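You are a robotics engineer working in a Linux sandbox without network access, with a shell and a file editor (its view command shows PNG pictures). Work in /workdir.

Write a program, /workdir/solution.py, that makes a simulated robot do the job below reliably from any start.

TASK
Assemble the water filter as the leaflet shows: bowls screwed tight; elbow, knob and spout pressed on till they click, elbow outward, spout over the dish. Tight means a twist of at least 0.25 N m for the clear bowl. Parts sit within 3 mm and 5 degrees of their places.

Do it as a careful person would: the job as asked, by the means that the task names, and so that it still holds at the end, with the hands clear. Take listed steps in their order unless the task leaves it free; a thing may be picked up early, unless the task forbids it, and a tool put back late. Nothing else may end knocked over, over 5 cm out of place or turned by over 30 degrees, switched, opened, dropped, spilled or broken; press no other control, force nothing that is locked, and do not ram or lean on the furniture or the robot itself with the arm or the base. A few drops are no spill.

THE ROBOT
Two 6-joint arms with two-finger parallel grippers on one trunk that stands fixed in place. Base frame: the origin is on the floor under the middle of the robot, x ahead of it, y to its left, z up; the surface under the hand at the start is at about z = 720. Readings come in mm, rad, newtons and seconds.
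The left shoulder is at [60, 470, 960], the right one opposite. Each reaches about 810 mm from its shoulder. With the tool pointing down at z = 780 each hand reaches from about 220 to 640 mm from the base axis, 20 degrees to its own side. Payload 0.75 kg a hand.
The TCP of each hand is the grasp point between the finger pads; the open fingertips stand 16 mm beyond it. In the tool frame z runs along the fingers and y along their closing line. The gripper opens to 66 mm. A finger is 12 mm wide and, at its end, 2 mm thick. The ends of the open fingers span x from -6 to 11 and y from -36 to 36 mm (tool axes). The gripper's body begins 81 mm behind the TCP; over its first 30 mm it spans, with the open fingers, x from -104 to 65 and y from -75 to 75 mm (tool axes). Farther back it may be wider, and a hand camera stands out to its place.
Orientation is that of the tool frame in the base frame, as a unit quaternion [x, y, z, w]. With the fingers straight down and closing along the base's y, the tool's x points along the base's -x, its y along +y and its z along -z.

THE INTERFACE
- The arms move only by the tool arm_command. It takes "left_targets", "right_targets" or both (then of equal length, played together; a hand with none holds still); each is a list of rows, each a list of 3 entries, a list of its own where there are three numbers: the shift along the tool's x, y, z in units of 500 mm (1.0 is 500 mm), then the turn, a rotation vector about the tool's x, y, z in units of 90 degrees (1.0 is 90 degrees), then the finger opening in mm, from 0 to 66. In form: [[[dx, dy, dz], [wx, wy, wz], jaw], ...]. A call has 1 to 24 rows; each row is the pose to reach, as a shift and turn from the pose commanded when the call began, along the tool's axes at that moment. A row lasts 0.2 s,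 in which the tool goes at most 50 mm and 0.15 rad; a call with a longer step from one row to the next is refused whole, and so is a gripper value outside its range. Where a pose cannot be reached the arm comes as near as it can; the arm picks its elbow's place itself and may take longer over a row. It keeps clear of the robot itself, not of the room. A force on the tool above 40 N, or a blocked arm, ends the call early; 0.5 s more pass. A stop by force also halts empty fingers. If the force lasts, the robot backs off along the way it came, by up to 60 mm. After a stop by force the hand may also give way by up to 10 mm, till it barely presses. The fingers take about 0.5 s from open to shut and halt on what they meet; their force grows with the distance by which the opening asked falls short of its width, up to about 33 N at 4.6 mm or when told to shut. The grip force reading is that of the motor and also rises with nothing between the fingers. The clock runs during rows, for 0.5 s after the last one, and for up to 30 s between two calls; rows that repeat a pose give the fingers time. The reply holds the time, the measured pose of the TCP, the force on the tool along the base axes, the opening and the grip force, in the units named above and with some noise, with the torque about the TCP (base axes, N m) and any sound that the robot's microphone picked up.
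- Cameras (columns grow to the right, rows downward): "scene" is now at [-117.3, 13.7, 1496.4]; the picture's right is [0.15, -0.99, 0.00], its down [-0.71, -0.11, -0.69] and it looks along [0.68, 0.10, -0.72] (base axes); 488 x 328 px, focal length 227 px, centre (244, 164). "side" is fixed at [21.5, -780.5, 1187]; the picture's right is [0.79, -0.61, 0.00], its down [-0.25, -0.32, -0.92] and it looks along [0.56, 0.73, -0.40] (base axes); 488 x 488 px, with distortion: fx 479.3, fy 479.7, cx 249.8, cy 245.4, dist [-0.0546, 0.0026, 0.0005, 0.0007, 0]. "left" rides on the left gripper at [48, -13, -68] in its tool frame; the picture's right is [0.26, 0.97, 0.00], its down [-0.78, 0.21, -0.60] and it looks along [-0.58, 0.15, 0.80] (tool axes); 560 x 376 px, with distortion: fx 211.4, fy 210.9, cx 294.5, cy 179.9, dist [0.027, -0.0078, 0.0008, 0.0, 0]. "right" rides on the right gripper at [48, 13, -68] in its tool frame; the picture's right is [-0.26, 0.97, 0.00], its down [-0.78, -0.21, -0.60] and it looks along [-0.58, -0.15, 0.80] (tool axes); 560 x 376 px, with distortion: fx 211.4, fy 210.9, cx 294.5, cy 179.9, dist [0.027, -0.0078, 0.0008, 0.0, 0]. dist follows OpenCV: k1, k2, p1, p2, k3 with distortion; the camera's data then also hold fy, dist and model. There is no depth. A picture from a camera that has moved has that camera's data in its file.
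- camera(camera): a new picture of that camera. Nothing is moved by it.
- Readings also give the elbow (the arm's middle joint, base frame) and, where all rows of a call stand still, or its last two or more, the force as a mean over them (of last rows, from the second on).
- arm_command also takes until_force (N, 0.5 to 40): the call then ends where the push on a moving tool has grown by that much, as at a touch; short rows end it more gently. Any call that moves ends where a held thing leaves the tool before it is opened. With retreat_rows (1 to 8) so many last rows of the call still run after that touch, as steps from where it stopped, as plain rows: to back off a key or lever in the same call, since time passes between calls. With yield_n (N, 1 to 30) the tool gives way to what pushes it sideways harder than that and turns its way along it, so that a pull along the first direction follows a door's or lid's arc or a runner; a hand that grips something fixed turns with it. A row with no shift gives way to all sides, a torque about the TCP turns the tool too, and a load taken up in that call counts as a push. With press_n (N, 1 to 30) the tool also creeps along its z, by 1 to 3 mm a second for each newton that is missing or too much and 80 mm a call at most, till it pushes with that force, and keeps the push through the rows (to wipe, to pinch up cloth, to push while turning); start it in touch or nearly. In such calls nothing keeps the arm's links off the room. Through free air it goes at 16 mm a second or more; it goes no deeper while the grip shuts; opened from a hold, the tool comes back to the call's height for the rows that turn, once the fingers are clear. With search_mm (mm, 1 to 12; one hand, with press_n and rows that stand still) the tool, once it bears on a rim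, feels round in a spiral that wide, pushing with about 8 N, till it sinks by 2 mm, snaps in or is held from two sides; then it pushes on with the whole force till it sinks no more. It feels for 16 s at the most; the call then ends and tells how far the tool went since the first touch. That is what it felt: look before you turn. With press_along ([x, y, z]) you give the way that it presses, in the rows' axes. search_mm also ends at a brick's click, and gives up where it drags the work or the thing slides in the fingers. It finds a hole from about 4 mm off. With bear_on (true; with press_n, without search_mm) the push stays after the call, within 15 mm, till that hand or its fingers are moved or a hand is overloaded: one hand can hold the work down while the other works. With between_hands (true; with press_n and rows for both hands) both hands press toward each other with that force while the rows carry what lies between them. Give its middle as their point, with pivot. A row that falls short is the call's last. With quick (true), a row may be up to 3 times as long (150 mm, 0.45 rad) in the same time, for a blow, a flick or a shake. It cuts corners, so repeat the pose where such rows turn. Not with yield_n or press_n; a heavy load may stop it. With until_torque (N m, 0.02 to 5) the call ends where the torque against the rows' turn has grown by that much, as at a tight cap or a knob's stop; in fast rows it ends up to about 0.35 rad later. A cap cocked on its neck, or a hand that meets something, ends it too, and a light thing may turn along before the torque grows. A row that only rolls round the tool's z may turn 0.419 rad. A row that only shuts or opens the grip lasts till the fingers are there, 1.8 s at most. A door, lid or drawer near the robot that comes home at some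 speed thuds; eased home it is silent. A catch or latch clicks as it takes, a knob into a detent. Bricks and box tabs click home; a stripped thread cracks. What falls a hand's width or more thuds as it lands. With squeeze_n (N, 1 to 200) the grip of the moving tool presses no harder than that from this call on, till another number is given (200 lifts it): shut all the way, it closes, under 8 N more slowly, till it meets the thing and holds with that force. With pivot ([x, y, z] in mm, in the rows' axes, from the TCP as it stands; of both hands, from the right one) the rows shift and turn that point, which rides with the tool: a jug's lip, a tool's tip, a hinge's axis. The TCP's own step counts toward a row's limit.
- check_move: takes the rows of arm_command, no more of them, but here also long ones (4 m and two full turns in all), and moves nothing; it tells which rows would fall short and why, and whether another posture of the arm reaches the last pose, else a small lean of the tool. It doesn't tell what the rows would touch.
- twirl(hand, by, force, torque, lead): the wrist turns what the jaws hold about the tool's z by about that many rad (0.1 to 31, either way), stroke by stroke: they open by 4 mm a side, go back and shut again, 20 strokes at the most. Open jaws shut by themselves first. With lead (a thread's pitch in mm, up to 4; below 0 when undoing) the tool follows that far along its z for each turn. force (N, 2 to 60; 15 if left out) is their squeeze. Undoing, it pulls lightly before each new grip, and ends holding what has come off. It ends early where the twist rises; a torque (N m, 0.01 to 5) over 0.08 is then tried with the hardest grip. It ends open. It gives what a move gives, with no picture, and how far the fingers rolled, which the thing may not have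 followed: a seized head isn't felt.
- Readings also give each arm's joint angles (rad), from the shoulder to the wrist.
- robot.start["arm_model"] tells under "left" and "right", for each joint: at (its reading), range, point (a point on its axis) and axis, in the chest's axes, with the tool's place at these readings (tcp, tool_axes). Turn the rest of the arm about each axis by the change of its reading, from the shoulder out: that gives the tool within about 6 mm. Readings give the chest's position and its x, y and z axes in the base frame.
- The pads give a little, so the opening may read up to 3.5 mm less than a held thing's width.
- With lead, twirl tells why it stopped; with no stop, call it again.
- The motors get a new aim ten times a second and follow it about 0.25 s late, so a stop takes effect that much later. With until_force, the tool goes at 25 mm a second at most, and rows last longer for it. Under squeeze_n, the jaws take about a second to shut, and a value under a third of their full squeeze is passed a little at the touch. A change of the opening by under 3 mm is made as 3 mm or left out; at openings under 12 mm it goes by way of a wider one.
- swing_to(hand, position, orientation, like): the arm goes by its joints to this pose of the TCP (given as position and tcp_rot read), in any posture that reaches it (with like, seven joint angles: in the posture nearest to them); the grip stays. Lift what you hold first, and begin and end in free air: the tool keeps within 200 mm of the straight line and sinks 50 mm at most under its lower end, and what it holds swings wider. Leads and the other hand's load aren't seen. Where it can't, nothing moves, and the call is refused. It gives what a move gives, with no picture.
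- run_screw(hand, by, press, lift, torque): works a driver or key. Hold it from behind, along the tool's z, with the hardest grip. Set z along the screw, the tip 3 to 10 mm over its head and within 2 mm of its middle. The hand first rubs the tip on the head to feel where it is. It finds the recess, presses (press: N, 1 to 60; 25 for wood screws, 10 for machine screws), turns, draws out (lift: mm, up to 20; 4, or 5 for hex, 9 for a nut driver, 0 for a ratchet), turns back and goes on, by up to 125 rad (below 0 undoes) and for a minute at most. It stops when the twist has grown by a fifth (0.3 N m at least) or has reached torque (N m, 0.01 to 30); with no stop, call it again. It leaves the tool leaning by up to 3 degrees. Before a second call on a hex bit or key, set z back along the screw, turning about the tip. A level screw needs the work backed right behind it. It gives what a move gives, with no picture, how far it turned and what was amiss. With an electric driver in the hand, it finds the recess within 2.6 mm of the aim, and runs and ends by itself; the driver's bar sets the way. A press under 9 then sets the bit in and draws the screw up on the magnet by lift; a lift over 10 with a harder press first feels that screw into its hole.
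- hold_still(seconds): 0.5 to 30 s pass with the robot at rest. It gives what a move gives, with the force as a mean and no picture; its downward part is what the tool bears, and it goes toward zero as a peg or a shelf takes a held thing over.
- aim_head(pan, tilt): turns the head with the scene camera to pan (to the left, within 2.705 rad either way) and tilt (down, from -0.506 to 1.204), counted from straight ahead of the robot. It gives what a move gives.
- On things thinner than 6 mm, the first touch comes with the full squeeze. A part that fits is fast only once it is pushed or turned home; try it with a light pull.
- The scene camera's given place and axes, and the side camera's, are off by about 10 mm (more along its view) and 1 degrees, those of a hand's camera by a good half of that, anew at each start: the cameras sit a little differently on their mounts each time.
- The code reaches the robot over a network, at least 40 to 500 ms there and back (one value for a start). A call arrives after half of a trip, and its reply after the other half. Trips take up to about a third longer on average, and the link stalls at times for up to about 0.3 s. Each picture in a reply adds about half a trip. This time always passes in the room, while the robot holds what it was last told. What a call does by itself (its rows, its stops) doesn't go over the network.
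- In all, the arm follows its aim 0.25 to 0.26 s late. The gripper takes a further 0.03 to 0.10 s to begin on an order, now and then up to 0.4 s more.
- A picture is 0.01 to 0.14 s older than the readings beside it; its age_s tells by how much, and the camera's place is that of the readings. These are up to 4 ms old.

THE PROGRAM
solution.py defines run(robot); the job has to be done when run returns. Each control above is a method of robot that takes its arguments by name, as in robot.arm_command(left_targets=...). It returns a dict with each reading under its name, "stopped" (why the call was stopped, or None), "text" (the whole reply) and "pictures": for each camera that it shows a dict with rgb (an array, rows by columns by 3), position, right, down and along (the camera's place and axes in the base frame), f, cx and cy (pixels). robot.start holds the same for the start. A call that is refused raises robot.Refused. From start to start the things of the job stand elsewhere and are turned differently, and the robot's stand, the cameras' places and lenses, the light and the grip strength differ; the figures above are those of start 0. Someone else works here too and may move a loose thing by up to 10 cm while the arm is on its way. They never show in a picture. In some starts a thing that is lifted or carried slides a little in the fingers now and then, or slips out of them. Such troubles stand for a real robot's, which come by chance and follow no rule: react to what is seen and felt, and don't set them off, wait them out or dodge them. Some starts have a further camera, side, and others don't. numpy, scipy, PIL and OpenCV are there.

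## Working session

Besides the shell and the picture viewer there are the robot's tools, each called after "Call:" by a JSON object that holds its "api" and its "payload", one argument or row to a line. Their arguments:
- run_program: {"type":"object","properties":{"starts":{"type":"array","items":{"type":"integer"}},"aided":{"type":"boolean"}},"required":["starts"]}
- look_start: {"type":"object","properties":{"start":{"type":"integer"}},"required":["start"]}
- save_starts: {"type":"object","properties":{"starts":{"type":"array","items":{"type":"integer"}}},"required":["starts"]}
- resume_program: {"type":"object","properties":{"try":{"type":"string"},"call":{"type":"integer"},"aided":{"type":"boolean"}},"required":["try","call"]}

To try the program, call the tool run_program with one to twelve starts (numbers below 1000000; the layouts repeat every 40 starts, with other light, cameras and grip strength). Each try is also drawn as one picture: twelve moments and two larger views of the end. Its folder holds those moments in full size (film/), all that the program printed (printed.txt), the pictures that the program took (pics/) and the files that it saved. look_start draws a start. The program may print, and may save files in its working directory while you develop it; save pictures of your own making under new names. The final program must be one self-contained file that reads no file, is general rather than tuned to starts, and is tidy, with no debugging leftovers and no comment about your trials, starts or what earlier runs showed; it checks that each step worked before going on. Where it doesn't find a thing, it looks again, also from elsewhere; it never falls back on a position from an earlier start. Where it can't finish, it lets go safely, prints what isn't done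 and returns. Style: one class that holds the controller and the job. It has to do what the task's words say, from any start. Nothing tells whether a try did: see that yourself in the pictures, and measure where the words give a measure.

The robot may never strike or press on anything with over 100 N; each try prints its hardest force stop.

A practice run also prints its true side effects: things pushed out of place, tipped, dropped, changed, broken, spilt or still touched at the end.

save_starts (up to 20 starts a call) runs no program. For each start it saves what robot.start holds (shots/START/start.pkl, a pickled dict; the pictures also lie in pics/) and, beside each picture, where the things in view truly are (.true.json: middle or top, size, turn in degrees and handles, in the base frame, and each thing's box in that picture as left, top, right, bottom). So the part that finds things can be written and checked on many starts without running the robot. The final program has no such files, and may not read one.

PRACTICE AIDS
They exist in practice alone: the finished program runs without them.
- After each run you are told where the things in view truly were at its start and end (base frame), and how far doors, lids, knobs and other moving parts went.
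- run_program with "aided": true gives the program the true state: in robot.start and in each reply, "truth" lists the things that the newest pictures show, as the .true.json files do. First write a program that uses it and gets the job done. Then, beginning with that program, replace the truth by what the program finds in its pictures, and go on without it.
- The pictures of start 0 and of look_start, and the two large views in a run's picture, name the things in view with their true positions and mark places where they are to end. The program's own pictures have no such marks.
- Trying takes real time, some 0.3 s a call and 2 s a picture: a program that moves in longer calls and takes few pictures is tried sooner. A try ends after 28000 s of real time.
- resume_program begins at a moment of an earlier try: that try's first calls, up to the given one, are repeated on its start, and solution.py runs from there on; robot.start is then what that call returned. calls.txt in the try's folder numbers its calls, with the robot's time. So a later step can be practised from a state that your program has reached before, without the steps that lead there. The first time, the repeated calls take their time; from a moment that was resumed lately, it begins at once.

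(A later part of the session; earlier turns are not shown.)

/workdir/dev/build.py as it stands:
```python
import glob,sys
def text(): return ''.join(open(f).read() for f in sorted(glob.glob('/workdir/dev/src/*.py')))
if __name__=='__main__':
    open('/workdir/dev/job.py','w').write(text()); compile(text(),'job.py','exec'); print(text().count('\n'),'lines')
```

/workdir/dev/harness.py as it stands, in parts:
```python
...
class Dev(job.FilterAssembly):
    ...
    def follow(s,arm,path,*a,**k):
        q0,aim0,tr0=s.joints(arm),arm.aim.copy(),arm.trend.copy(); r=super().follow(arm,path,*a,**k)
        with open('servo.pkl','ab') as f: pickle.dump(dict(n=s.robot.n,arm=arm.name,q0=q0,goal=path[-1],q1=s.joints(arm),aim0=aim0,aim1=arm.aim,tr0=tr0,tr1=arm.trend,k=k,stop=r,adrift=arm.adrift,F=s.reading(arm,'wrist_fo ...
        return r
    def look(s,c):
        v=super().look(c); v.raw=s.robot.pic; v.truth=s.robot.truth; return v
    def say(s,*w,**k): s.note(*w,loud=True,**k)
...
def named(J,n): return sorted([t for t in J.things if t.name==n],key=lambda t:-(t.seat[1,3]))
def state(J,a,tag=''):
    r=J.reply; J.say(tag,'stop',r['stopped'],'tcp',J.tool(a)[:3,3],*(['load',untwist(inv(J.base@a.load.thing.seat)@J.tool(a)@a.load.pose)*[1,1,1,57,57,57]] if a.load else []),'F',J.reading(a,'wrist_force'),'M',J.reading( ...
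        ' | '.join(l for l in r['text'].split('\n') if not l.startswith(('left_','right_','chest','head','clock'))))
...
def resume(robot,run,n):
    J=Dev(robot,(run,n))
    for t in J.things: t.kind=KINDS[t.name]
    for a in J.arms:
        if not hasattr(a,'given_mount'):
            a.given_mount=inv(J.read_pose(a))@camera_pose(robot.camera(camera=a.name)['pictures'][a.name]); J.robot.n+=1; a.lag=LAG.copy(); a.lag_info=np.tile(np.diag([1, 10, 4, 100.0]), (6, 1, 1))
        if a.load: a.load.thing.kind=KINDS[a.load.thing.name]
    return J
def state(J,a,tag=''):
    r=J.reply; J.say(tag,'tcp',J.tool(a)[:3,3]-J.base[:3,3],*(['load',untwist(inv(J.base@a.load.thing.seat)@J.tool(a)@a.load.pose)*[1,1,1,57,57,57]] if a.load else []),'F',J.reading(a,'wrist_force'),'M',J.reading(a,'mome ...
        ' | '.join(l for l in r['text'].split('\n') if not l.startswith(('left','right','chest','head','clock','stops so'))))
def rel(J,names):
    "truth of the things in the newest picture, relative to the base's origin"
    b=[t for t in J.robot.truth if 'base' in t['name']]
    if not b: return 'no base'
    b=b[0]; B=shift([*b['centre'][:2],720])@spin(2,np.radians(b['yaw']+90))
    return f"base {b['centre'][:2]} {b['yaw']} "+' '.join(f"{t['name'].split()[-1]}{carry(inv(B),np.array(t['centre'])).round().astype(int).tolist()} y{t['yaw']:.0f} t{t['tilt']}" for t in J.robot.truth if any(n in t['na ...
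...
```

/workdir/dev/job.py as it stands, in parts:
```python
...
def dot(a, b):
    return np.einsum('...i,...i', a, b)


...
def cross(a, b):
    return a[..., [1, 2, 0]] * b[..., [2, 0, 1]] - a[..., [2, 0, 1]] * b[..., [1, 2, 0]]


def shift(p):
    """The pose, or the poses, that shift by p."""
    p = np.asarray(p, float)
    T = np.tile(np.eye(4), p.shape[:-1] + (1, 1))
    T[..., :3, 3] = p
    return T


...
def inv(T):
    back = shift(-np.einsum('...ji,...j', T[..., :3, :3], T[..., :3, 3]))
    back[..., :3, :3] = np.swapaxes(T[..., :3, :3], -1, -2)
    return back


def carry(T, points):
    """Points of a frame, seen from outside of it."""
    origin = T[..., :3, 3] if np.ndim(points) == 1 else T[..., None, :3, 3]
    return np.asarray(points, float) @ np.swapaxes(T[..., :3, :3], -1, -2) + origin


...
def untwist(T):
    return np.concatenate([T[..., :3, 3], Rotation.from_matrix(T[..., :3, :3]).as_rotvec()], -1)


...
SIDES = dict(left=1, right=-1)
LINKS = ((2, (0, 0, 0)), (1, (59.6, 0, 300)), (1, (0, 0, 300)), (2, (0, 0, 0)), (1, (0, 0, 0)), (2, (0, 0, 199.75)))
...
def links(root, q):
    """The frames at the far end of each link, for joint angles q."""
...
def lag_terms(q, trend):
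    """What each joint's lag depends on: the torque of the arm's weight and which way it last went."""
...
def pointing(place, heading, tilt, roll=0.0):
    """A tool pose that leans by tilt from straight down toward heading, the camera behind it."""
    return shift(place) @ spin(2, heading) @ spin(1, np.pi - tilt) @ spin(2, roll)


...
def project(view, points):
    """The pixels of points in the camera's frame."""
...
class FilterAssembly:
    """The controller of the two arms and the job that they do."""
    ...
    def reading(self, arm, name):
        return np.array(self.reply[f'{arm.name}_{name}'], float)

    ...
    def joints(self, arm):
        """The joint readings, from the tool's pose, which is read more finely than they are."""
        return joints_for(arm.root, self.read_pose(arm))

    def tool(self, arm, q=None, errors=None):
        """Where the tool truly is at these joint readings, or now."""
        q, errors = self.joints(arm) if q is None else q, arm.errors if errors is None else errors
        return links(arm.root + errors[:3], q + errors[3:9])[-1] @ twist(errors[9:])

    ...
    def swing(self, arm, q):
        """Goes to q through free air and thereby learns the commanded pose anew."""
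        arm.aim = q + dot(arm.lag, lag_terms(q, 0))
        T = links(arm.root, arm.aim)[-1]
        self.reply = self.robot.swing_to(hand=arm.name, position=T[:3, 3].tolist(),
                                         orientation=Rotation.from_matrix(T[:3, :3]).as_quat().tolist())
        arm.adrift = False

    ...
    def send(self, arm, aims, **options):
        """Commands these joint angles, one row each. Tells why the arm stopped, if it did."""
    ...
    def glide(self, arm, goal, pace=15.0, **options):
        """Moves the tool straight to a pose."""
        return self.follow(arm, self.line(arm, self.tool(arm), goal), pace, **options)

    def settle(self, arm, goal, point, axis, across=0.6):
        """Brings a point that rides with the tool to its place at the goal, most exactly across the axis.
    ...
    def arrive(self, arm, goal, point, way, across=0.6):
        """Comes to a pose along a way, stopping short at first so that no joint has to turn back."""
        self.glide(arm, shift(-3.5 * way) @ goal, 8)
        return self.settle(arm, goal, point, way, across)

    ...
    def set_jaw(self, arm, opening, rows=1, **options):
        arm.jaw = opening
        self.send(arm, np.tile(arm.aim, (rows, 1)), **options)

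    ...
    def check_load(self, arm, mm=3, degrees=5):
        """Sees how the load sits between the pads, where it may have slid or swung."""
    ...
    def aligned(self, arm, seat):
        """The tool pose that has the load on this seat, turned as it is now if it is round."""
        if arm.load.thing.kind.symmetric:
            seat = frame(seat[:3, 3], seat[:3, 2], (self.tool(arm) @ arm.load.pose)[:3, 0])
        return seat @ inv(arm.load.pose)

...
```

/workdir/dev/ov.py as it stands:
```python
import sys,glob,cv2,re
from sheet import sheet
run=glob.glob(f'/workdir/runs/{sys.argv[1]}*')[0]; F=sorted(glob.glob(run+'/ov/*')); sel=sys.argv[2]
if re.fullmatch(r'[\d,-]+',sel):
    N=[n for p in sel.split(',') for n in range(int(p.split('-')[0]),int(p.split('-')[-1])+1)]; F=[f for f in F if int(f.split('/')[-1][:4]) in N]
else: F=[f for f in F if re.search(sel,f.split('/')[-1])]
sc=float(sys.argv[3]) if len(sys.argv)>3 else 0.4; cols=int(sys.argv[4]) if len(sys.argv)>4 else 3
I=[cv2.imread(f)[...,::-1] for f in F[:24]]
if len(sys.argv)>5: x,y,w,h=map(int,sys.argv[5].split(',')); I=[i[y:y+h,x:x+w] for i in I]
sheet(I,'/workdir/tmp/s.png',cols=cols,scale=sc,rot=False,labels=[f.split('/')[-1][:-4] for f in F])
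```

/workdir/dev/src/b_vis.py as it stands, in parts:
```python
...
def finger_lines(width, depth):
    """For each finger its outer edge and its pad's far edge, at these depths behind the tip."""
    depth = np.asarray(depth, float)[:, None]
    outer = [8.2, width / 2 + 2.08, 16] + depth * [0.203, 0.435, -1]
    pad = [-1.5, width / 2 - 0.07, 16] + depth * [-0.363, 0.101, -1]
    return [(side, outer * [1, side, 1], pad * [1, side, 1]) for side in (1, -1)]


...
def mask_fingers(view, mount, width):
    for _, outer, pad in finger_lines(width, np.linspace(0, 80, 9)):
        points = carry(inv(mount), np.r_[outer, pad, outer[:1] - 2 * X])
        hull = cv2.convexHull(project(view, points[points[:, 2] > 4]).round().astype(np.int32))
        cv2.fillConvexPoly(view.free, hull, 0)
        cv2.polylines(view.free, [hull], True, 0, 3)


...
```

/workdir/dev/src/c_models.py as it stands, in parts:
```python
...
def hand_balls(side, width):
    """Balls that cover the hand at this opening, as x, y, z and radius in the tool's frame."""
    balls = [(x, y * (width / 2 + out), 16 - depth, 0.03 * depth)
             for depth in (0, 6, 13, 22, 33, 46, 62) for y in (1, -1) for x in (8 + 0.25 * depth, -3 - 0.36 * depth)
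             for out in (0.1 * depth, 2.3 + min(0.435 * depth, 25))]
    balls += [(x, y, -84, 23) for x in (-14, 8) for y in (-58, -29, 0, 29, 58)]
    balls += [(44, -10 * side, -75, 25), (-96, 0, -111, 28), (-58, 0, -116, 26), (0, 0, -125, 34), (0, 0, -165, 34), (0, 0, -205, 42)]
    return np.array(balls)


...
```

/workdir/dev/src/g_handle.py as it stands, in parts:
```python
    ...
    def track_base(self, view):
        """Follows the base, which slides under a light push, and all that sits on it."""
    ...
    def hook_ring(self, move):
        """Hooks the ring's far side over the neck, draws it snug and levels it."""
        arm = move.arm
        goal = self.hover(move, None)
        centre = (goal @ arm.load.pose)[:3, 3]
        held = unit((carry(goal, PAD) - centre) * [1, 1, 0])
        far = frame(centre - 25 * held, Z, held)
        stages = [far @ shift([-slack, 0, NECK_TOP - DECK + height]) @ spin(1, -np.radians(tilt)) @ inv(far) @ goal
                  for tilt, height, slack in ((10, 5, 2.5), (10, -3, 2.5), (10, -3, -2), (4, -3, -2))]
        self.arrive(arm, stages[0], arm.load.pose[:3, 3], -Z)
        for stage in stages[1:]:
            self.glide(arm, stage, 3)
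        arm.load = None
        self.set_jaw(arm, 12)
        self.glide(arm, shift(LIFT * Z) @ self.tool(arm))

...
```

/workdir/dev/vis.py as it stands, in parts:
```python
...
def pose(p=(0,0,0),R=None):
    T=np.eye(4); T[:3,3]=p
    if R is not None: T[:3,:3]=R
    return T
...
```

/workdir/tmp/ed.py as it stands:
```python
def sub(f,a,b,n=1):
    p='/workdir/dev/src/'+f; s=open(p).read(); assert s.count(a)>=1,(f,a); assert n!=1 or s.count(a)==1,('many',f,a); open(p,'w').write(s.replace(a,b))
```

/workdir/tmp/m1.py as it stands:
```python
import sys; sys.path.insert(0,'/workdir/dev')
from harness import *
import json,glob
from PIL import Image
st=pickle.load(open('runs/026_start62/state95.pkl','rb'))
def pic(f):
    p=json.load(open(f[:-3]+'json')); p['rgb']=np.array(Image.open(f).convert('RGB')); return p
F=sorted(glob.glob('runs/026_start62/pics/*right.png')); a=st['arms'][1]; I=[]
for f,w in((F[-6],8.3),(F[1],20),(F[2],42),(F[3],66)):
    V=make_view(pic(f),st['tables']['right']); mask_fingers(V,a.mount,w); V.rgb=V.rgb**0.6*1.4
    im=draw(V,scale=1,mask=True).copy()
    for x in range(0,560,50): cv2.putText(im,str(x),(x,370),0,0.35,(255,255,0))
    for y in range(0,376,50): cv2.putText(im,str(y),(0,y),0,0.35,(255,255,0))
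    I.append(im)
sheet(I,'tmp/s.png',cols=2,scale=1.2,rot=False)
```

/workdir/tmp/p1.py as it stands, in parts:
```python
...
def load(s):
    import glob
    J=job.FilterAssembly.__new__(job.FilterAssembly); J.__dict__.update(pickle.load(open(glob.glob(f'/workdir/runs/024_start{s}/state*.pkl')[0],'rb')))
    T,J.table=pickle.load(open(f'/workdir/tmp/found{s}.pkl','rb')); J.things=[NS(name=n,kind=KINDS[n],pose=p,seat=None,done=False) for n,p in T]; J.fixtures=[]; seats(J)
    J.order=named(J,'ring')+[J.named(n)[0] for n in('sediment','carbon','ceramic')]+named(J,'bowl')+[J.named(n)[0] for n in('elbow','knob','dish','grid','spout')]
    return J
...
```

View /workdir/tmp/s.png

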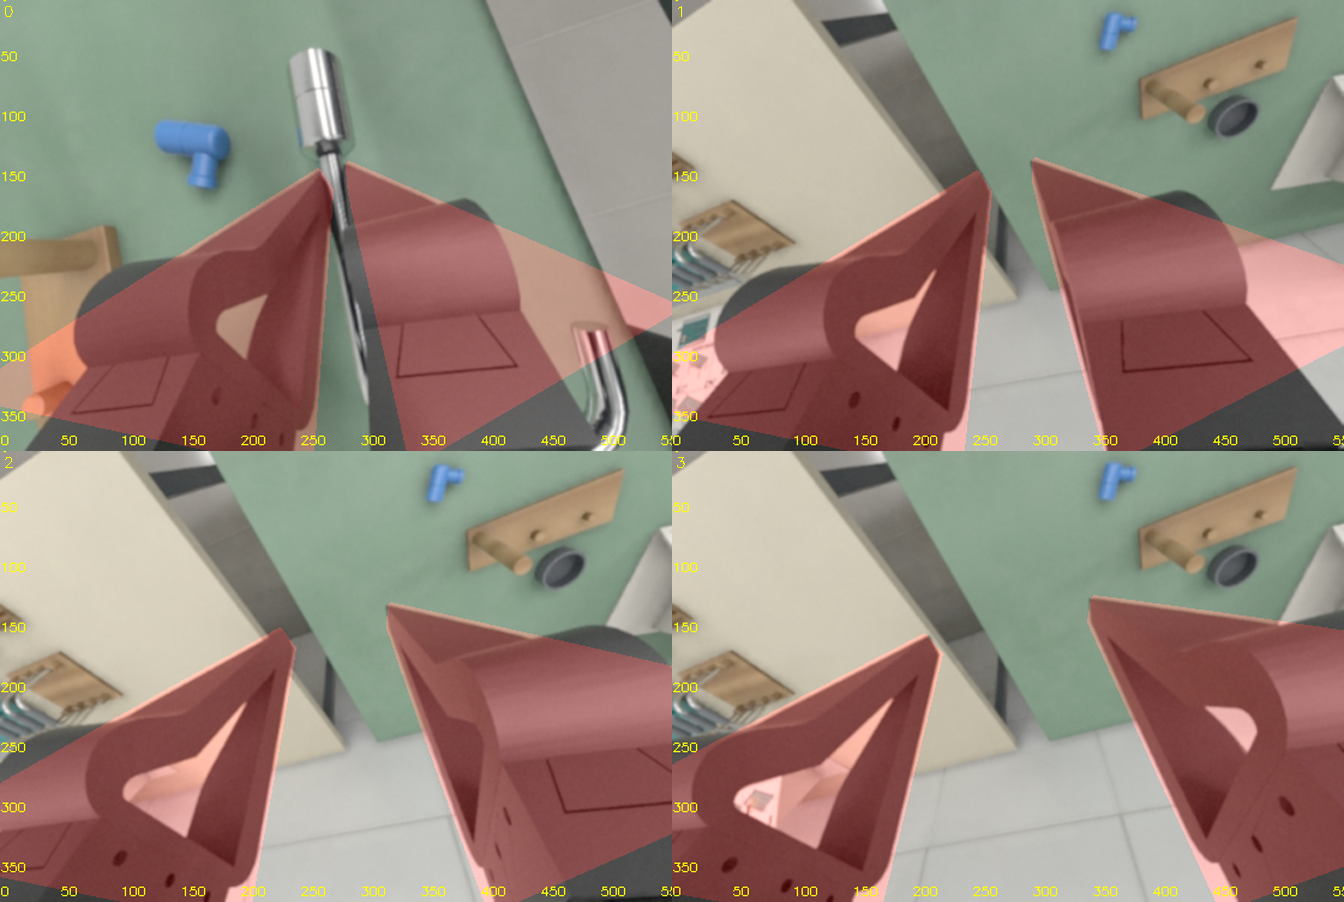

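```bash
cd /workdir && cat >> tmp/m1.py <<'E'
from scipy.optimize import least_squares
W=(8.3,20,42,66)
def tri(side,obs):
    def r(p): return np.concatenate([project(V,carry(inv(a.mount),np.array([p[0],side*(p[1]+W[i]/2),p[2]])))-uv for i,uv in obs.items()])
    s=least_squares(r,[15,5,-35.]); print(side,s.x,np.abs(s.fun).max())
tri(1,{0:(388,166),1:(422,160),2:(510,146)}); tri(1,{0:(433,257),1:(478,253)}); tri(1,{0:(288,190),1:(312,185),2:(362,176),3:(425,167)})
tri(1,{0:(302,272),1:(332,270),2:(410,257),3:(490,250)}); tri(1,{0:(431,303),1:(483,300)}); tri(1,{0:(331,313),1:(376,309),2:(471,302)})
tri(-1,{0:(75,307),1:(45,312)}); tri(-1,{0:(105,222),1:(78,228)}); tri(-1,{0:(60,345),1:(28,348)})
E
python3 tmp/m1.py
```

```text
1 [ 29.05  23.88 -49.49] 3.8449520174890495
1 [ 18.62  27.32 -59.12] 0.7164105717925509
1 [ 21.07   5.55 -40.63] 2.0311029345626253
1 [ 16.92   7.33 -57.88] 4.239023638367257
1 [ 18.45  24.18 -64.98] 0.8755508952315267
1 [ 18.91  11.61 -65.21] 1.224509346804723
-1 [ 23.04  19.75 -61.88] 0.46563150341609116
-1 [ 29.67  18.06 -50.32] 0.3509880569550319
-1 [ 21.72  19.21 -66.42] 0.08559434600852
```

```bash
cd /workdir && python3 - <<'E'
import sys; sys.path.insert(0,'tmp')
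from ed import sub
sub('b_vis.py','''    for _, outer, pad in finger_lines(width, np.linspace(0, 80, 9)):
        points = carry(inv(mount), np.r_[outer, pad, outer[:1] - 2 * X])
        hull = cv2.convexHull(project(view, points[points[:, 2] > 4]).round().astype(np.int32))
        cv2.fillConvexPoly(view.free, hull, 0)
        cv2.polylines(view.free, [hull], True, 0, 3)
''','''    for side, outer, pad in finger_lines(width, np.linspace(0, 56, 5)):
        knuckle = [(x, side * (width / 2 + y), z) for x, z in ((22, -40), (30, -49), (28, -58), (22, -72), (-30, -85)) for y in (5, 25)]
        for points in (np.r_[outer, pad, outer[:1] - 2 * X], np.r_[knuckle, pad[-1:]]):
            hull = cv2.convexHull(project(view, carry(inv(mount), points)).round().astype(np.int32))
            cv2.fillConvexPoly(view.free, hull, 0)
            cv2.polylines(view.free, [hull], True, 0, 3)
''')
sub('c_models.py','''    balls += [(x, y, -84, 23)''','''    balls += [(20, y * (width / 2 + out), -52, 10) for y in (1, -1) for out in (13, 19)]
    balls += [(x, y, -84, 23)''')
E
python3 dev/build.py; python3 tmp/m1.py >/dev/null; cp tmp/s.png tmp/s1.png; sed -n '/^#9[3-9]/,/^#119/p' runs/026_start67/log.txt | grep -v found | cut -c1-160;sed -n '/^#9[3-9]/,/^#116/p' runs/026_start99/log.txt | grep -v found | cut -c1-160; python3 dev/ov.py 026_start67 99-119 0.55 2
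```

```text
1339 lines
#93 checkpoint surveyed
#93 plan ring left 2.75 2.75 5 10.00 True
#97 close ring 0.98 80 [-0.28 -0.39 -0.23 0.02 -0.10 2.47]
#99 close ring 0.99 71 [0.28 0.15 -0.72 -0.06 -0.05 -0.00]
#102 settled 2 [0.88 -0.39 -0.11 -0.04 -0.12 0.14]
#103 gripped [3.4] [33.5]
#105 held ring 0.86 54 [-1.39 0.29 -0.23 0.31 -1.57 -0.23] [3.4]
#107 held ring 0.67 43 [0.15 0.20 0.21 0.09 1.30 -0.02] [3.4]
#107 base 0.93 155 [0.36 -0.23 0.25 0.04 -0.36 -0.01]
#113 settled 4 [-0.40 -0.19 -0.10 -0.24 0.29 -0.02]
#119 pic
#93 checkpoint surveyed
#93 plan ring left 2.84 2.84 19 0.00 True
#97 close ring 0.96 76 [0.02 1.29 -0.30 -0.63 0.34 -3.6]
#99 close ring 0.94 67 [0.77 0.21 -0.60 -0.63 0.12 -0.02]
#101 settled 1 [-0.46 -0.31 -0.01 0.29 0.06 -0.05]
#102 gripped [3.2] [32.4]
#104 held ring 0.85 45 [-1.44 -0.16 -0.88 0.35 0.60 0.18] [3.2]
#106 held ring 0.60 32 [0.12 -0.13 -0.22 -0.14 0.05 0.00] [3.2]
#106 base 0.84 70 [0.40 0.15 -0.27 -0.15 -0.04 -0.06]
#110 settled 2 [-0.03 -0.56 0.58 0.32 -0.18 -0.30]
#116 pic
```

View /workdir/tmp/s1.png

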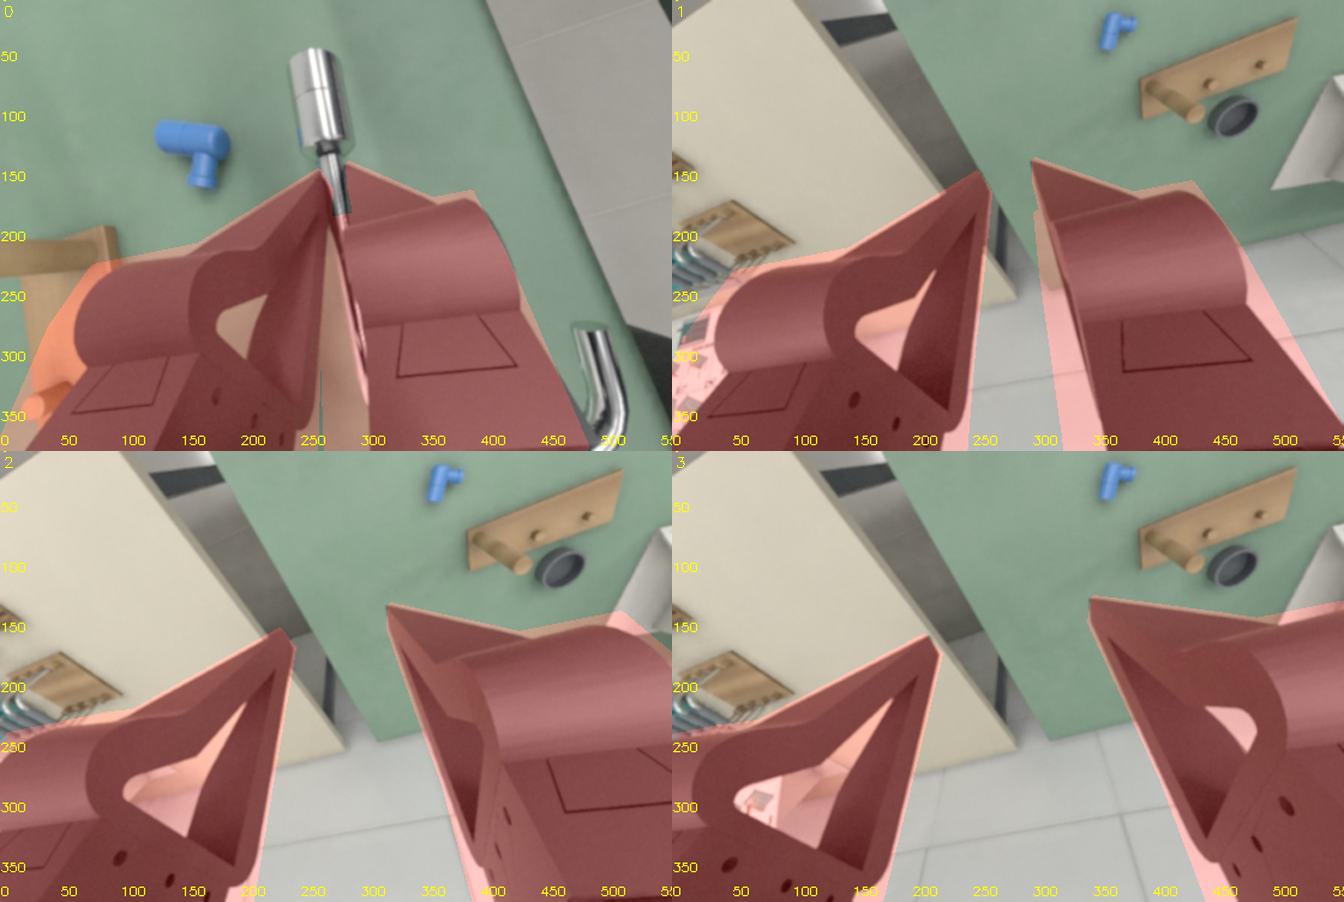

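View /workdir/tmp/s.png

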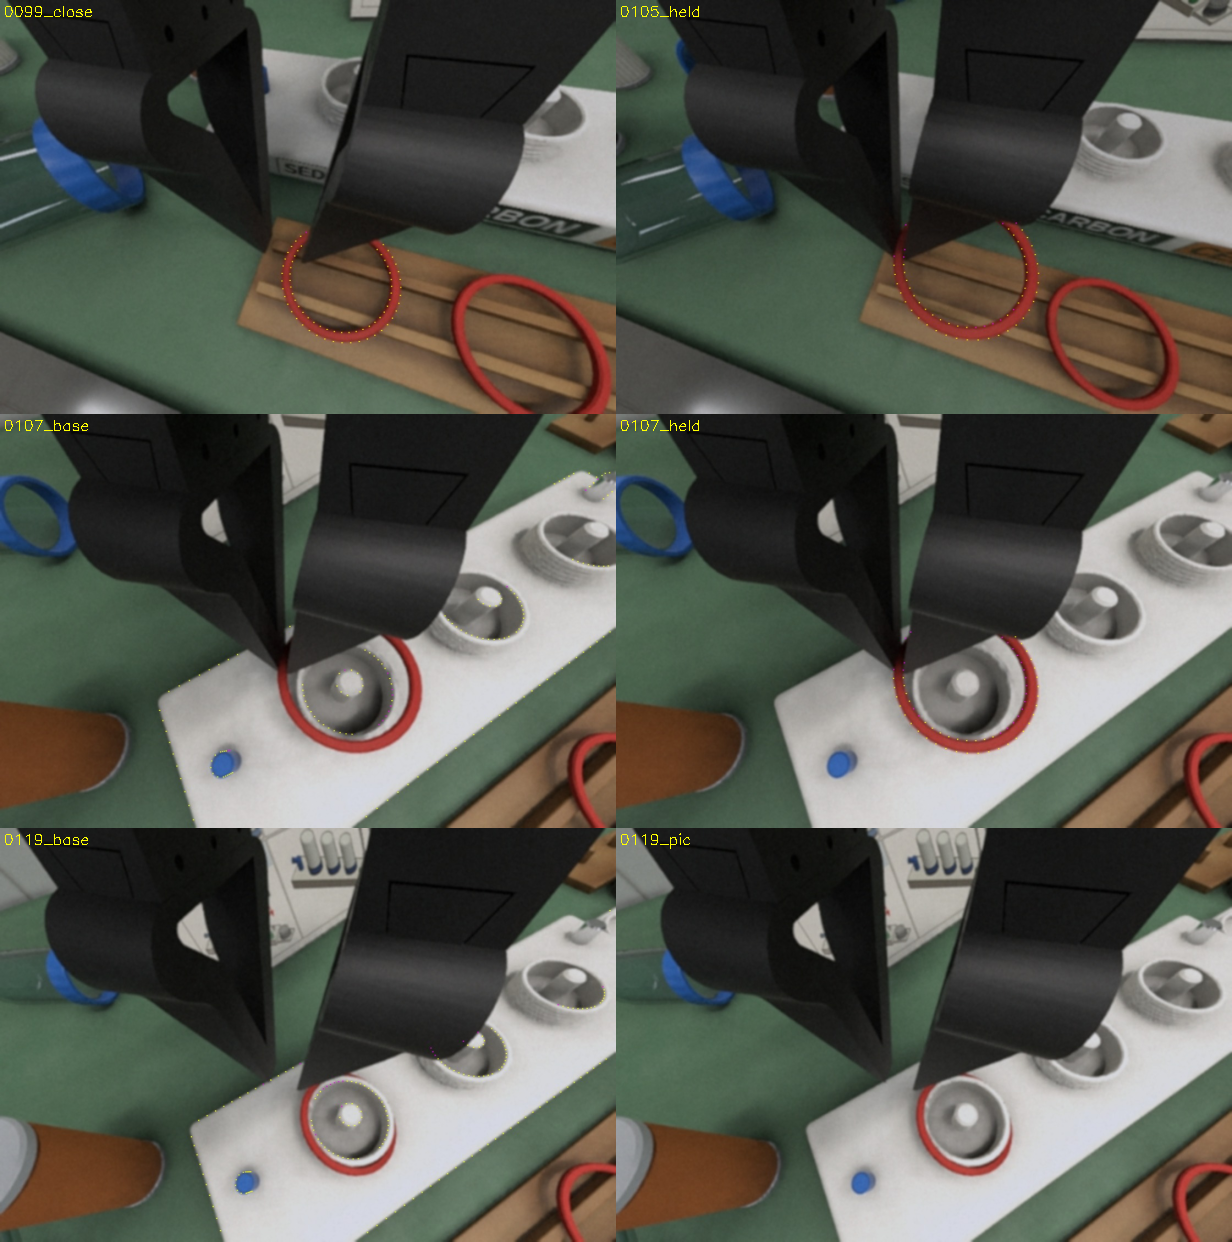

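```bash
cd /workdir && cat > tmp/h1.py <<'E'
import sys; sys.path.insert(0,'/workdir/dev')
from harness import *
import glob
for s,lo,hi in((67,107,119),(99,106,116)):
    J=job.FilterAssembly.__new__(job.FilterAssembly); J.__dict__.update(pickle.load(open(sorted(glob.glob(f'runs/026_start{s}/state9*.pkl'))[0],'rb'))); a=J.arms[0]
    f=open(f'runs/026_start{s}/servo.pkl','rb')
    while True:
        d=pickle.load(f)
        if d['n']>hi: break
        if d['n']>lo: print(s,d['n'],J.tool(a,d['goal'])[:3,3]-J.base[:3,3],untwist(inv(J.tool(a,d['goal']))@J.tool(a,d['q1']))*[1,1,1,57,57,57],d['F'])
E
python3 tmp/h1.py; grep -A0 '^#117' runs/026_start67/calls_dev.txt | cut -c1-400
```

```text
67 108 [ 23.72 148.14  72.15] [ 1.21  1.08  1.03  0.07  0.53 -0.05] [ 3.5 -3.4 -1.2]
67 109 [ 19.51 144.45  73.65] [-0.3  -0.88 -0.11  0.2  -0.42 -0.01] [ 2.8 -2.5 -0.7]
67 110 [ 19.39 144.36  70.71] [-0.17  0.72 -0.8  -0.2  -0.3  -0.26] [ 0.3 -0.4  1.3]
67 111 [ 19.48 144.53  70.43] [ 0.32 -0.64  1.15  0.09  0.04 -0.13] [0.1 1.  1.2]
67 112 [ 19.33 144.48  70.08] [ 1.29 -0.86  1.39  0.04  0.32  0.24] [-2.5  3.6  1. ]
67 113 [ 19.19 144.49  70.06] [-0.34  0.55 -0.32 -0.12  0.09 -0.12] [-3.4  3.7  1.4]
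67 114 [ 19.51 144.45  62.15] [ 0.11 -1.71  0.83  0.17  0.08  0.18] [-1.4  2.6  1.2]
67 115 [ 22.9  147.41  62.15] [ 0.77 -3.39  0.65  0.04  0.12  0.33] [-1.   0.  -0.3]
67 116 [ 24.43 148.76  56.93] [ 0.04 -2.36 -2.84  0.09 -0.08 -0.04] [-5.1  3.3  7.3]
67 118 [ 25.93 149.7   99.68] [-1.93  1.71  1.21  0.11 -0.55 -0.2 ] [-0.2 -0.8 -1.9]
99 107 [-16.59 112.57  72.88] [-1.48 -0.02 -0.05 -0.25 -0.14  0.36] [-0.9  0.6  0.6]
99 108 [-12.62 116.93  74.34] [ 1.4   1.71  1.18 -0.1   0.32  0.13] [-0.1 -1.4  1. ]
99 109 [-12.53 117.3   71.27] [-0.64  0.56  0.25 -0.09 -0.34 -0.29] [ 0.1 -0.6  1.7]
99 110 [-12.43 117.07  71.03] [ 0.34  0.43  0.54  0.03  0.06 -0.2 ] [-0.5 -0.2  0.8]
99 111 [-12.62 116.93  62.84] [ 2.3  -0.06  0.89 -0.1   0.6   0.35] [-1.7  2.7  0.9]
99 112 [-15.65 113.6   62.84] [-0.51  2.08  0.62 -0.21 -0.02  0.05] [ 0.1  2.2 -0.6]
99 113 [-17.14 111.96  57.65] [-0.73  2.2  -1.64 -0.02 -0.2  -0.5 ] [1.7 1.1 0.2]
99 115 [-17.11 110.79  99.12] [-1.01  0.37 -0.37 -0.25 -0.04  0.45] [ 0.7  0.4 -2. ]
#117 arm_command {'left_targets': 1} :: clock: 169.8 | left_position: [403.7, 157.8, 781.0] | left_tcp_rot: [0.346, 0.932, 0.067, -0.088] | left_wrist_force: [-7.0, 4.9, 9.2] | left_mean force: [-6.42, 3.91, 8.48] | left_moment: [-0.03, 0.05, 0.02] | left_width: 12.5 | left_grasp_force: 0.9 | left_joint angles: [0.761, 0.77, 0.0, 1.354, -0.056, 1.232, 0.073] | left_elbow: [242.0, 297.0, 1134.1] | 
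```

```bash
cd /workdir && python3 - <<'E'
import sys; sys.path.insert(0,'tmp')
from ed import sub
sub('b_vis.py','''        knuckle = [(x, side * (width / 2 + y), z) for x, z in ((22, -40), (30, -49), (28, -58), (22, -72), (-30, -85)) for y in (5, 25)]
        for points in (np.r_[outer, pad, outer[:1] - 2 * X], np.r_[knuckle, pad[-1:]]):
''','''        knuckle = [(x, side * (width / 2 + y), z) for x, z in ((22, -40), (30, -49), (26, -58), (20, -72), (-30, -85)) for y in (8, 25)]
        for points in (np.r_[outer, pad, outer[:1] - 2 * X], np.r_[knuckle, pad[-1:]]):
''')
sub('g_handle.py',"((10, 5, 2.5), (10, -3, 2.5), (10, -3, -2), (4, -3, -2))","((10, 5, 2.5), (10, -3, 2.5), (10, -3, -5), (5.5, -3, -5))")
sub('g_handle.py',"self.set_jaw(arm, 12)","self.set_jaw(arm, 16)")
E
python3 dev/build.py; cat > solution.py <<'E'
import sys; sys.path.insert(0,'/workdir/dev')
from harness import *
@guarded
def run(robot):
    J=resume(robot,'026_start67',181); J.robot.n=189; J.reply=robot.start; a=J.arms[0]; J.unseen=[]
    print([k for k in robot.start if not k.startswith(('left','right'))])
    J.swing(a,J.joints(a)); th=J.order[6]; v=J.look(a); seat=J.track_base(v)@th.seat
    def top(h): return pointing(seat[:3,3]+h*Z,1.2,0)
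    J.glide(a,top(92)); J.settle(a,top(92),8*Z,Z,1)
    z=92
    for k in range(4):
        J.set_jaw(a,0,squeeze_n=12); state(J,a,'shut')
        for i in range(1,9):
            T=J.tool(a); st=J.follow(a,[J.joints(a)+[0,0,0,0,0,0.35]],until_torque=0.3); 
            J.say(i,J.joints(a)[5],a.aim[5],J.reading(a,'moment'),J.reading(a,'wrist_force'),st)
            if st: break
        J.look(a); J.say(rel(J,['bowl']))
        if st: break
        J.set_jaw(a,66); J.glide(a,top(z))
    if st:
        for i in range(8):
            J.send(a,np.array([a.aim+[0,0,0,0,0,0.04]]*3)); J.say(i,J.joints(a)[5],a.aim[5],J.reading(a,'moment'),J.reading(a,'wrist_force'),J.reply['stopped'],J.reply.get('heard'))
        J.look(a); J.say(rel(J,['bowl']))
E
```

```text
1339 lines
```

Call:
{"api": "resume_program", "payload": {
  "try": "026_start67",
  "call": 189,
  "aided": true
}}

```text
start 67: the program ran to its end; ended at 416 s after 47 calls; force stops 0; side effects: wf bowl1 is still touched; picture: runs/027_start67/film.png
truly, at the start (base frame, mm): red seal ring middle [268.0, 121.0, 734.0], turned -90.0 degrees; sediment candle middle [381.0, 492.0, 767.0], turned -74.0 degrees; red seal ring middle [264.0, 40.0, 734.0], turned -90.0 degrees; carbon candle middle [291.0, 436.0, 767.0], turned -91.0 degrees; red seal ring middle [263.0, -53.0, 734.0], turned -88.0 degrees; ceramic candle middle [424.0, 274.0, 767.0], turned 120.0 degrees; drip dish middle [410.0, -272.0, 732.0], turned -114.0 degrees; drip grid middle [563.0, -307.0, 727.0], turned 84.0 degrees; clear bowl middle [262.0, 301.0, 748.0], turned 131.0 degrees; clear bowl middle [424.0, 364.0, 748.0], turned 17.0 degrees; clear bowl middle [634.0, 301.0, 748.0], turned 57.0 degrees; blue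 inlet elbow middle [343.0, -275.0, 729.0], turned 93.0 degrees; green knob middle [496.0, -120.0, 730.0], turned 170.0 degrees; chrome spout middle [428.0, -424.0, 733.0], turned 164.0 degrees; filter base middle [375.0, 2.0, 746.0], turned -90.0 degrees; leaflet middle [666.0, -22.0, 853.0], turned -79.0 degrees
truly, at the end (base frame, mm): red seal ring middle [392.0, 123.0, 750.0], turned -150.0 degrees; sediment candle middle [393.0, 123.0, 795.0], turned -117.0 degrees; red seal ring middle [264.0, 40.0, 734.0], turned -90.0 degrees; carbon candle middle [291.0, 436.0, 767.0], turned -91.0 degrees; red seal ring middle [263.0, -53.0, 734.0], turned -88.0 degrees; ceramic candle middle [424.0, 274.0, 767.0], turned 120.0 degrees; drip dish middle [410.0, -272.0, 732.0], turned -114.0 degrees; drip grid middle [563.0, -307.0, 727.0], turned 84.0 degrees; clear bowl middle [262.0, 301.0, 748.0], turned 131.0 degrees; clear bowl middle [392.0, 123.0, 801.0], turned -157.0 degrees; clear bowl middle [634.0, 301.0, 748.0], turned 57.0 degrees; blue inlet elbow middle [343.0, -275.0, 729.0], turned 93.0 degrees; green knob middle [496.0, -120.0, 730.0], turned 170.0 degrees; chrome spout middle [428.0, -424.0, 733.0], turned 164.0 degrees; filter base middle [385.0, -10.0, 746.0], turned -93.0 degrees; leaflet middle [666.0, -22.0, 853.0], turned -79.0 degrees
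 M [0.06 0.06 -0.02] w [50.9] [9.6] 
#194 1 -1.72 -1.71 [0.12 0.11 0.07] [0.10 0.30 0.10] None
#195 2 -1.36 -1.36 [0.07 -0.02 0.08] [-0.30 2.20 -0.10] None
#196 3 -1.01 -1.01 [0.12 -0.10 0.05] [-1.20 3.2 0.20] None
#197 4 -0.66 -0.66 [0.08 -0.06 0.08] [-0.30 2.50 -0.20] None
#198 5 -0.31 -0.31 [0.01 -0.09 0.08] [-0.60 2.20 0.30] None
#199 6 0.04 0.05 [0.03 -0.11 0.07] [-0.70 2.20 -0.10] None
#200 7 0.39 0.40 [0.05 -0.15 0.08] [-0.40 2.10 -0.80] None
#201 8 0.74 0.75 [0.08 0.24 0.13] [-0.20 1.30 0.00] None
#202 base [377.0, 3.0] -91.0 bowl[0, 133, 83] y51 t0
#206 shut tcp [1.32 131.6 123.5] F [0.10 -1.40 -0.60] M [0.01 0.09 -0.03] w [50.4] [9.6] 
#207 1 -1.71 -1.70 [0.00 0.06 0.10] [-1.00 0.00 -0.10] None
#208 2 -1.36 -1.35 [0.07 0.15 0.09] [0.90 -1.00 1.90] None
#209 3 -1.01 -1.00 [0.21 0.10 0.09] [-0.20 -0.10 4.5] None
#210 4 -0.66 -0.65 [0.16 0.09 0.06] [0.90 -0.50 3.6] None
#211 5 -0.31 -0.30 [0.05 0.13 0.08] [-0.30 0.20 2.20] None
#212 6 0.04 0.05 [0.07 -0.14 0.09] [0.80 0.30 0.30] None
#213 7 0.39 0.40 [0.08 -0.19 0.10] [-0.30 0.70 0.20] None
#214 8 0.74 0.75 [0.06 -0.05 0.12] [0.50 1.20 -0.70] None
#215 base [377.0, 3.0] -91.0 bowl[-1, 133, 82] y-108 t0
#219 shut tcp [1.03 133.2 125.3] F [3.2 -2.60 -0.10] M [-0.07 -0.11 -0.02] w [51.9] [9.7] 
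#220 1 -1.71 -1.70 [0.13 0.22 0.05] [3.0 -2.80 0.50] None
#221 2 -1.36 -1.35 [0.17 0.18 0.06] [2.90 -3.6 -0.40] None
#222 3 -1.02 -1.00 [-0.05 -0.02 0.38] [-0.30 -0.70 0.20] None
#223 4 -0.67 -0.65 [-0.14 0.01 0.28] [-2.30 2.00 1.50] None
#224 5 -0.31 -0.30 [0.08 -0.16 0.24] [-3.0 4.9 3.2] None
#225 6 0.04 0.05 [-0.03 -0.06 0.29] [-2.90 8.0 0.50] None
#226 7 0.36 0.36 [-0.04 -0.01 0.02] [-1.40 1.40 2.20] stopped in row 6 (left hand): the held thing left the tool; the commanded pose is now the measured one
#227 base [385.0, -10.0] -93.0 bowl[0, 133, 81] y-157 t0
#228 0 0.40 0.40 [-0.01 -0.15 0.04] [-2.40 2.40 4.6] None None
#229 1 0.44 0.44 [-0.05 0.03 -0.01] [-1.00 5.0 4.3] None None
#230 2 0.48 0.48 [-0.01 -0.05 0.02] [-1.50 1.20 -1.10] stopped in row 3 (left hand): the held thing left the tool; the commanded pose is now the measured one None
#231 3 0.51 0.52 [0.03 0.03 0.04] [-1.00 -0.40 0.50] None None
#232 4 0.56 0.56 [-0.04 -0.03 0.03] [-1.50 1.50 0.40] None None
#233 5 0.60 0.60 [-0.03 -0.05 0.04] [-1.40 1.00 0.60] None None
#234 6 0.64 0.64 [-0.03 -0.06 0.03] [-1.60 2.60 -0.30] None None
#235 7 0.68 0.68 [0.04 0.00 0.04] [-0.10 1.30 2.60] None None
#236 base [385.0, -10.0] -93.0 bowl[0, 133, 81] y-157 t0
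```

```bash
cd /workdir && cat > tmp/k1.py <<'E'
import sys; sys.path.insert(0,'/workdir/dev')
from harness import *
import glob,re
for s in (99,67,62,77):
    D=[]; f=open(f'runs/026_start{s}/servo.pkl','rb'); M={}
    for l in open(f'runs/026_start{s}/calls_dev.txt'):
        n=int(l[1:l.index(' ')]); M[n]={k:np.array(eval(v)) for k,v in re.findall(r'(left|right)_moment: (\[.*?\])',l)}
    try:
        while True: D.append(pickle.load(f))
    except EOFError: pass
    for arm,side in SIDES.items():
        E=[d for d in D if d['arm']==arm and not d['adrift'] and not d['stop']]
        q=np.array([d['q1'] for d in E]); aim=np.array([d['aim1'] for d in E]); F=np.array([d['F'] for d in E]); Mo=np.array([M[d['n']][arm] for d in E])
        fr=links(np.zeros(3),q); org=[np.zeros((len(q),3))]+[T[:,:3,3] for T in fr]; tcp=org[-1]; g=lag_terms(q,0)[...,1]; out=[]
        for j in range(6):
            tau=dot(fr[j][:,:3,LINKS[j][0]],cross(tcp-org[j],F)/1000+Mo)
            A=np.c_[tau,g[:,j],np.ones(len(q))]; y=(aim-q)[:,j]*1000; c=np.linalg.lstsq(A,y,rcond=None)[0]; out.append(f'{c[0]:.1f}/{c[1]:.1f}({np.std(y-A@c):.1f},sd tau {tau.std():.2f})')
        print(s,arm,len(E),' '.join(out))
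E
python3 tmp/k1.py
```

```text
99 left 44 -9.3/0.0(4.7,sd tau 0.30) -4.8/-0.3(8.9,sd tau 0.48) -7.8/-2.0(4.7,sd tau 0.99) -13.2/-8.9(3.4,sd tau 0.13) 1.7/-14.4(4.0,sd tau 0.57) -79.1/-0.0(5.1,sd tau 0.04)
99 right 20 -2.3/0.0(6.1,sd tau 0.22) 8.9/-1.0(9.6,sd tau 0.41) -5.0/-20.4(5.3,sd tau 1.17) -5.8/-27.7(3.0,sd tau 0.14) -0.4/5.1(5.0,sd tau 0.83) -116.6/0.0(5.6,sd tau 0.04)
67 left 76 -7.2/0.0(6.1,sd tau 0.33) -8.2/-0.7(10.0,sd tau 0.50) -6.9/-2.3(4.7,sd tau 0.88) 6.5/-16.1(3.5,sd tau 0.15) 0.6/-9.4(4.0,sd tau 0.63) -95.2/0.0(5.1,sd tau 0.04)
67 right 20 -6.9/0.0(5.7,sd tau 0.37) 8.4/-0.3(10.1,sd tau 0.37) -8.4/-1.3(4.1,sd tau 1.31) 4.0/-19.5(4.5,sd tau 0.12) 2.7/-10.1(3.1,sd tau 0.88) -117.2/0.0(6.3,sd tau 0.05)
62 left 22 -11.9/0.0(4.9,sd tau 0.26) 11.4/-0.4(7.2,sd tau 0.37) -7.6/-4.7(8.0,sd tau 1.19) -1.0/-22.2(3.5,sd tau 0.14) 0.8/-10.2(5.1,sd tau 0.74) -115.9/0.0(6.2,sd tau 0.04)
62 right 81 -3.6/0.0(4.1,sd tau 0.29) -4.2/0.3(9.1,sd tau 0.75) -7.7/-3.4(5.9,sd tau 0.84) 3.3/-24.1(4.4,sd tau 0.11) -1.0/2.6(6.9,sd tau 0.64) -101.4/0.0(6.4,sd tau 0.04)
77 left 20 -9.1/0.0(4.0,sd tau 0.27) 11.2/-0.1(7.2,sd tau 0.36) -6.4/-6.7(4.0,sd tau 1.16) -5.9/-19.9(3.9,sd tau 0.16) -0.1/-6.6(2.8,sd tau 0.73) -96.7/-0.0(5.4,sd tau 0.05)
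77 right 140 -3.2/0.0(5.5,sd tau 0.38) -2.6/0.3(10.4,sd tau 1.18) -6.4/-3.2(4.9,sd tau 1.19) -4.4/-17.4(5.0,sd tau 0.19) 1.2/2.0(4.3,sd tau 0.74) -118.3/0.0(6.3,sd tau 0.04)
```

```bash
cd /workdir && cat > solution.py <<'E'
import sys; sys.path.insert(0,'/workdir/dev')
from harness import *
def jac(J,a):
    q=J.joints(a); fr=links(a.root,q); org=[a.root]+[T[:3,3] for T in fr]
    return np.array([np.r_[cross(fr[j][:3,LINKS[j][0]],org[-1]-org[j])/1000,fr[j][:3,LINKS[j][0]]] for j in range(6)])
@guarded
def run(robot):
    J=resume(robot,'026_start62',95); J.robot.n=117; J.reply=robot.start; a=J.arms[1]; J.unseen=[]; a.aim=J.joints(a); a.adrift=True; a.jaw=0
    J.glide(a,shift(25*Z)@J.tool(a)); J.swing(a,J.joints(a)); v=J.look(a); th=J.named('knob')[0]; a.load=NS(thing=th,pose=inv(J.tool(a))@shift(22.5*Z)@J.base@shift([4.5,-1,0])@th.seat,width=28); J.check_load(a)
    goal=J.aligned(a,J.track_base(v)@th.seat); J.arrive(a,shift(19*Z)@goal,a.load.pose[:3,3],-Z); J.glide(a,shift(2*Z)@goal,4); state(J,a,'down')
    C=np.array([3.6,3.6,3.2,15,15,35])*1e-3; aim0=a.aim.copy(); q0=J.joints(a); last=0
    for F in (0,8,16,24,30,35):
        off=C*(jac(J,a)@[0,0,-1,0,0,0]); J.send(a,aim0+np.r_[np.linspace(last,F,4),F,F,F][:,None]*off); last=F
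        w=np.r_[J.reading(a,'mean force') if 'right_mean force' in J.reply else J.reading(a,'wrist_force'),J.reading(a,'moment')]
        state(J,a,f'F{F}'); J.say('   aim-q',(a.aim-J.joints(a))*1e3,'dq',(J.joints(a)-q0)*1e3,'tau',-jac(J,a)@w,w)
        if J.reply['stopped']: break
    print([k for k in J.reply if not k.startswith(('left'))])
E
```

```text
(no output)
```

Call:
{"api": "resume_program", "payload": {
  "try": "026_start62",
  "call": 117,
  "aided": true
}}

```text
start 62: the program ran to its end; ended at 226 s after 15 calls; force stops 0; side effects: wf knob is still touched; picture: runs/028_start62/film.png
truly, at the start (base frame, mm): red seal ring middle [268.0, 182.0, 734.0], turned -89.0 degrees; sediment candle middle [536.0, 496.0, 767.0], turned 127.0 degrees; red seal ring middle [262.0, 94.0, 734.0], turned -89.0 degrees; carbon candle middle [313.0, 448.0, 767.0], turned -134.0 degrees; red seal ring middle [260.0, 0.0, 734.0], turned -89.0 degrees; ceramic candle middle [286.0, 336.0, 767.0], turned 158.0 degrees; drip dish middle [542.0, -244.0, 732.0], turned 164.0 degrees; drip grid middle [260.0, -131.0, 727.0], turned 141.0 degrees; clear bowl middle [553.0, 374.0, 748.0], turned 113.0 degrees; clear bowl middle [415.0, 497.0, 748.0], turned 172.0 degrees; clear bowl middle [394.0, 381.0, 748.0], turned -87.0 degrees; blue inlet elbow middle [378.0, -387.0, 729.0], turned -116.0 degrees; green knob middle [472.0, -65.0, 730.0], turned -115.0 degrees; chrome spout middle [266.0, -299.0, 730.0], turned 173.0 degrees; filter base middle [375.0, 52.0, 746.0], turned -90.0 degrees; leaflet middle [667.0, 72.0, 853.0], turned -100.0 degrees
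truly, at the end (base frame, mm): red seal ring middle [268.0, 182.0, 734.0], turned -89.0 degrees; sediment candle middle [536.0, 496.0, 767.0], turned 127.0 degrees; red seal ring middle [262.0, 94.0, 734.0], turned -89.0 degrees; carbon candle middle [313.0, 448.0, 767.0], turned -134.0 degrees; red seal ring middle [260.0, 0.0, 734.0], turned -89.0 degrees; ceramic candle middle [286.0, 336.0, 767.0], turned 158.0 degrees; drip dish middle [542.0, -244.0, 732.0], turned 164.0 degrees; drip grid middle [260.0, -131.0, 727.0], turned 141.0 degrees; clear bowl middle [553.0, 374.0, 748.0], turned 113.0 degrees; clear bowl middle [415.0, 497.0, 748.0], turned 172.0 degrees; clear bowl middle [394.0, 381.0, 748.0], turned -87.0 degrees; blue inlet elbow middle [378.0, -387.0, 729.0], turned -116.0 degrees; green knob middle [349.0, -72.0, 759.0], turned -98.0 degrees; chrome spout middle [266.0, -299.0, 730.0], turned 173.0 degrees; filter base middle [376.0, 42.0, 746.0], turned -89.0 degrees; leaflet middle [667.0, 72.0, 853.0], turned -100.0 degrees
#126 down tcp [-26.0 -120.3 45.7] load [-0.04 0.99 12.3 -0.13 -0.09 0.19] F [-1.80 -3.8 17.5] M [-0.04 0.00 -0.01] w [25.0] [32.6] 
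#127 F0 tcp [-26.0 -120.3 45.7] load [-0.06 0.99 12.3 -0.14 -0.10 0.29] F [-1.20 -3.6 16.7] M [-0.04 0.03 0.00] w [25.0] [32.8] 
#127    aim-q [7.1 13.0 2.87 0.30 -9.9 5.7] dq [-0.07 0.05 -0.12 0.29 0.19 -2.02] tau [0.51 7.7 2.85 0.08 -0.19 -0.00] [-1.62 -4.0 17.2 -0.04 0.03 0.00]
#128 F8 tcp [-25.9 -120.7 44.8] load [0.09 0.56 11.4 -0.19 -0.24 0.12] F [-2.50 -4.0 21.5] M [0.00 -0.23 0.02] w [25.0] [32.9] heard: snap
#128    aim-q [6.5 26.4 7.4 4.8 -0.85 -1.11] dq [0.51 0.95 2.18 -4.6 -4.0 4.8] tau [0.46 9.5 3.5 0.23 -0.11 0.06] [-2.47 -5.1 21.1 0.00 -0.23 0.02]
#129 F16 tcp [-25.9 -120.7 44.7] load [0.11 0.56 11.3 -0.18 -0.24 0.02] F [-1.00 -3.7 28.7] M [-0.05 -0.10 -0.10] w [25.0] [33.1] 
#129    aim-q [6.4 40.4 14.0 4.8 4.4 -3.1] dq [0.59 1.12 2.30 -4.8 -4.5 6.8] tau [0.47 13.0 5.9 0.04 0.42 -0.08] [-1.49 -3.4 27.6 -0.05 -0.10 -0.10]
#130 F24 tcp [-25.9 -120.7 44.6] load [0.05 0.58 11.2 -0.14 -0.10 0.29] F [-0.30 -3.2 33.3] M [-0.05 -0.13 0.01] w [25.0] [33.6] 
#130    aim-q [7.8 54.0 21.8 -1.08 7.6 6.8] dq [-0.77 1.80 1.25 0.67 -2.90 -3.1] tau [0.50 15.2 7.4 0.14 0.79 0.04] [-0.69 -2.75 31.7 -0.05 -0.13 0.01]
#131 F30 tcp [-26.0 -120.7 44.3] load [-0.03 0.58 10.9 -0.14 -0.09 0.13] F [-0.30 -3.2 35.3] M [0.00 -0.18 -0.07] w [24.8] [32.6] 
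#131    aim-q [7.5 64.1 26.6 -1.03 11.9 3.3] dq [-0.47 2.32 1.51 0.13 -3.7 0.34] tau [0.62 16.9 8.5 0.09 1.08 -0.04] [-0.35 -2.39 34.9 0.00 -0.18 -0.07]
#132 F35 tcp [-26.1 -120.8 44.2] load [-0.15 0.49 10.8 -0.19 0.01 0.14] F [-0.20 -2.90 37.2] M [0.07 -0.10 0.00] w [24.8] [32.9] 
#132    aim-q [7.8 72.4 31.9 -2.60 12.5 4.6] dq [-0.78 2.92 0.43 1.48 -1.33 -0.93] tau [0.67 18.1 9.3 0.07 1.27 0.01] [0.15 -2.13 37.1 0.07 -0.10 0.00]
['stopped', 'text', 'clock', 'right_position', 'right_tcp_rot', 'right_wrist_force', 'right_mean force', 'right_moment', 'right_width', 'right_grasp_force', 'right_joint angles', 'right_elbow', "right joints allow a turn about the tool's z of", 'chest position', 'chest axes', 'head pan, tilt', 'truth', 'pictures']
```

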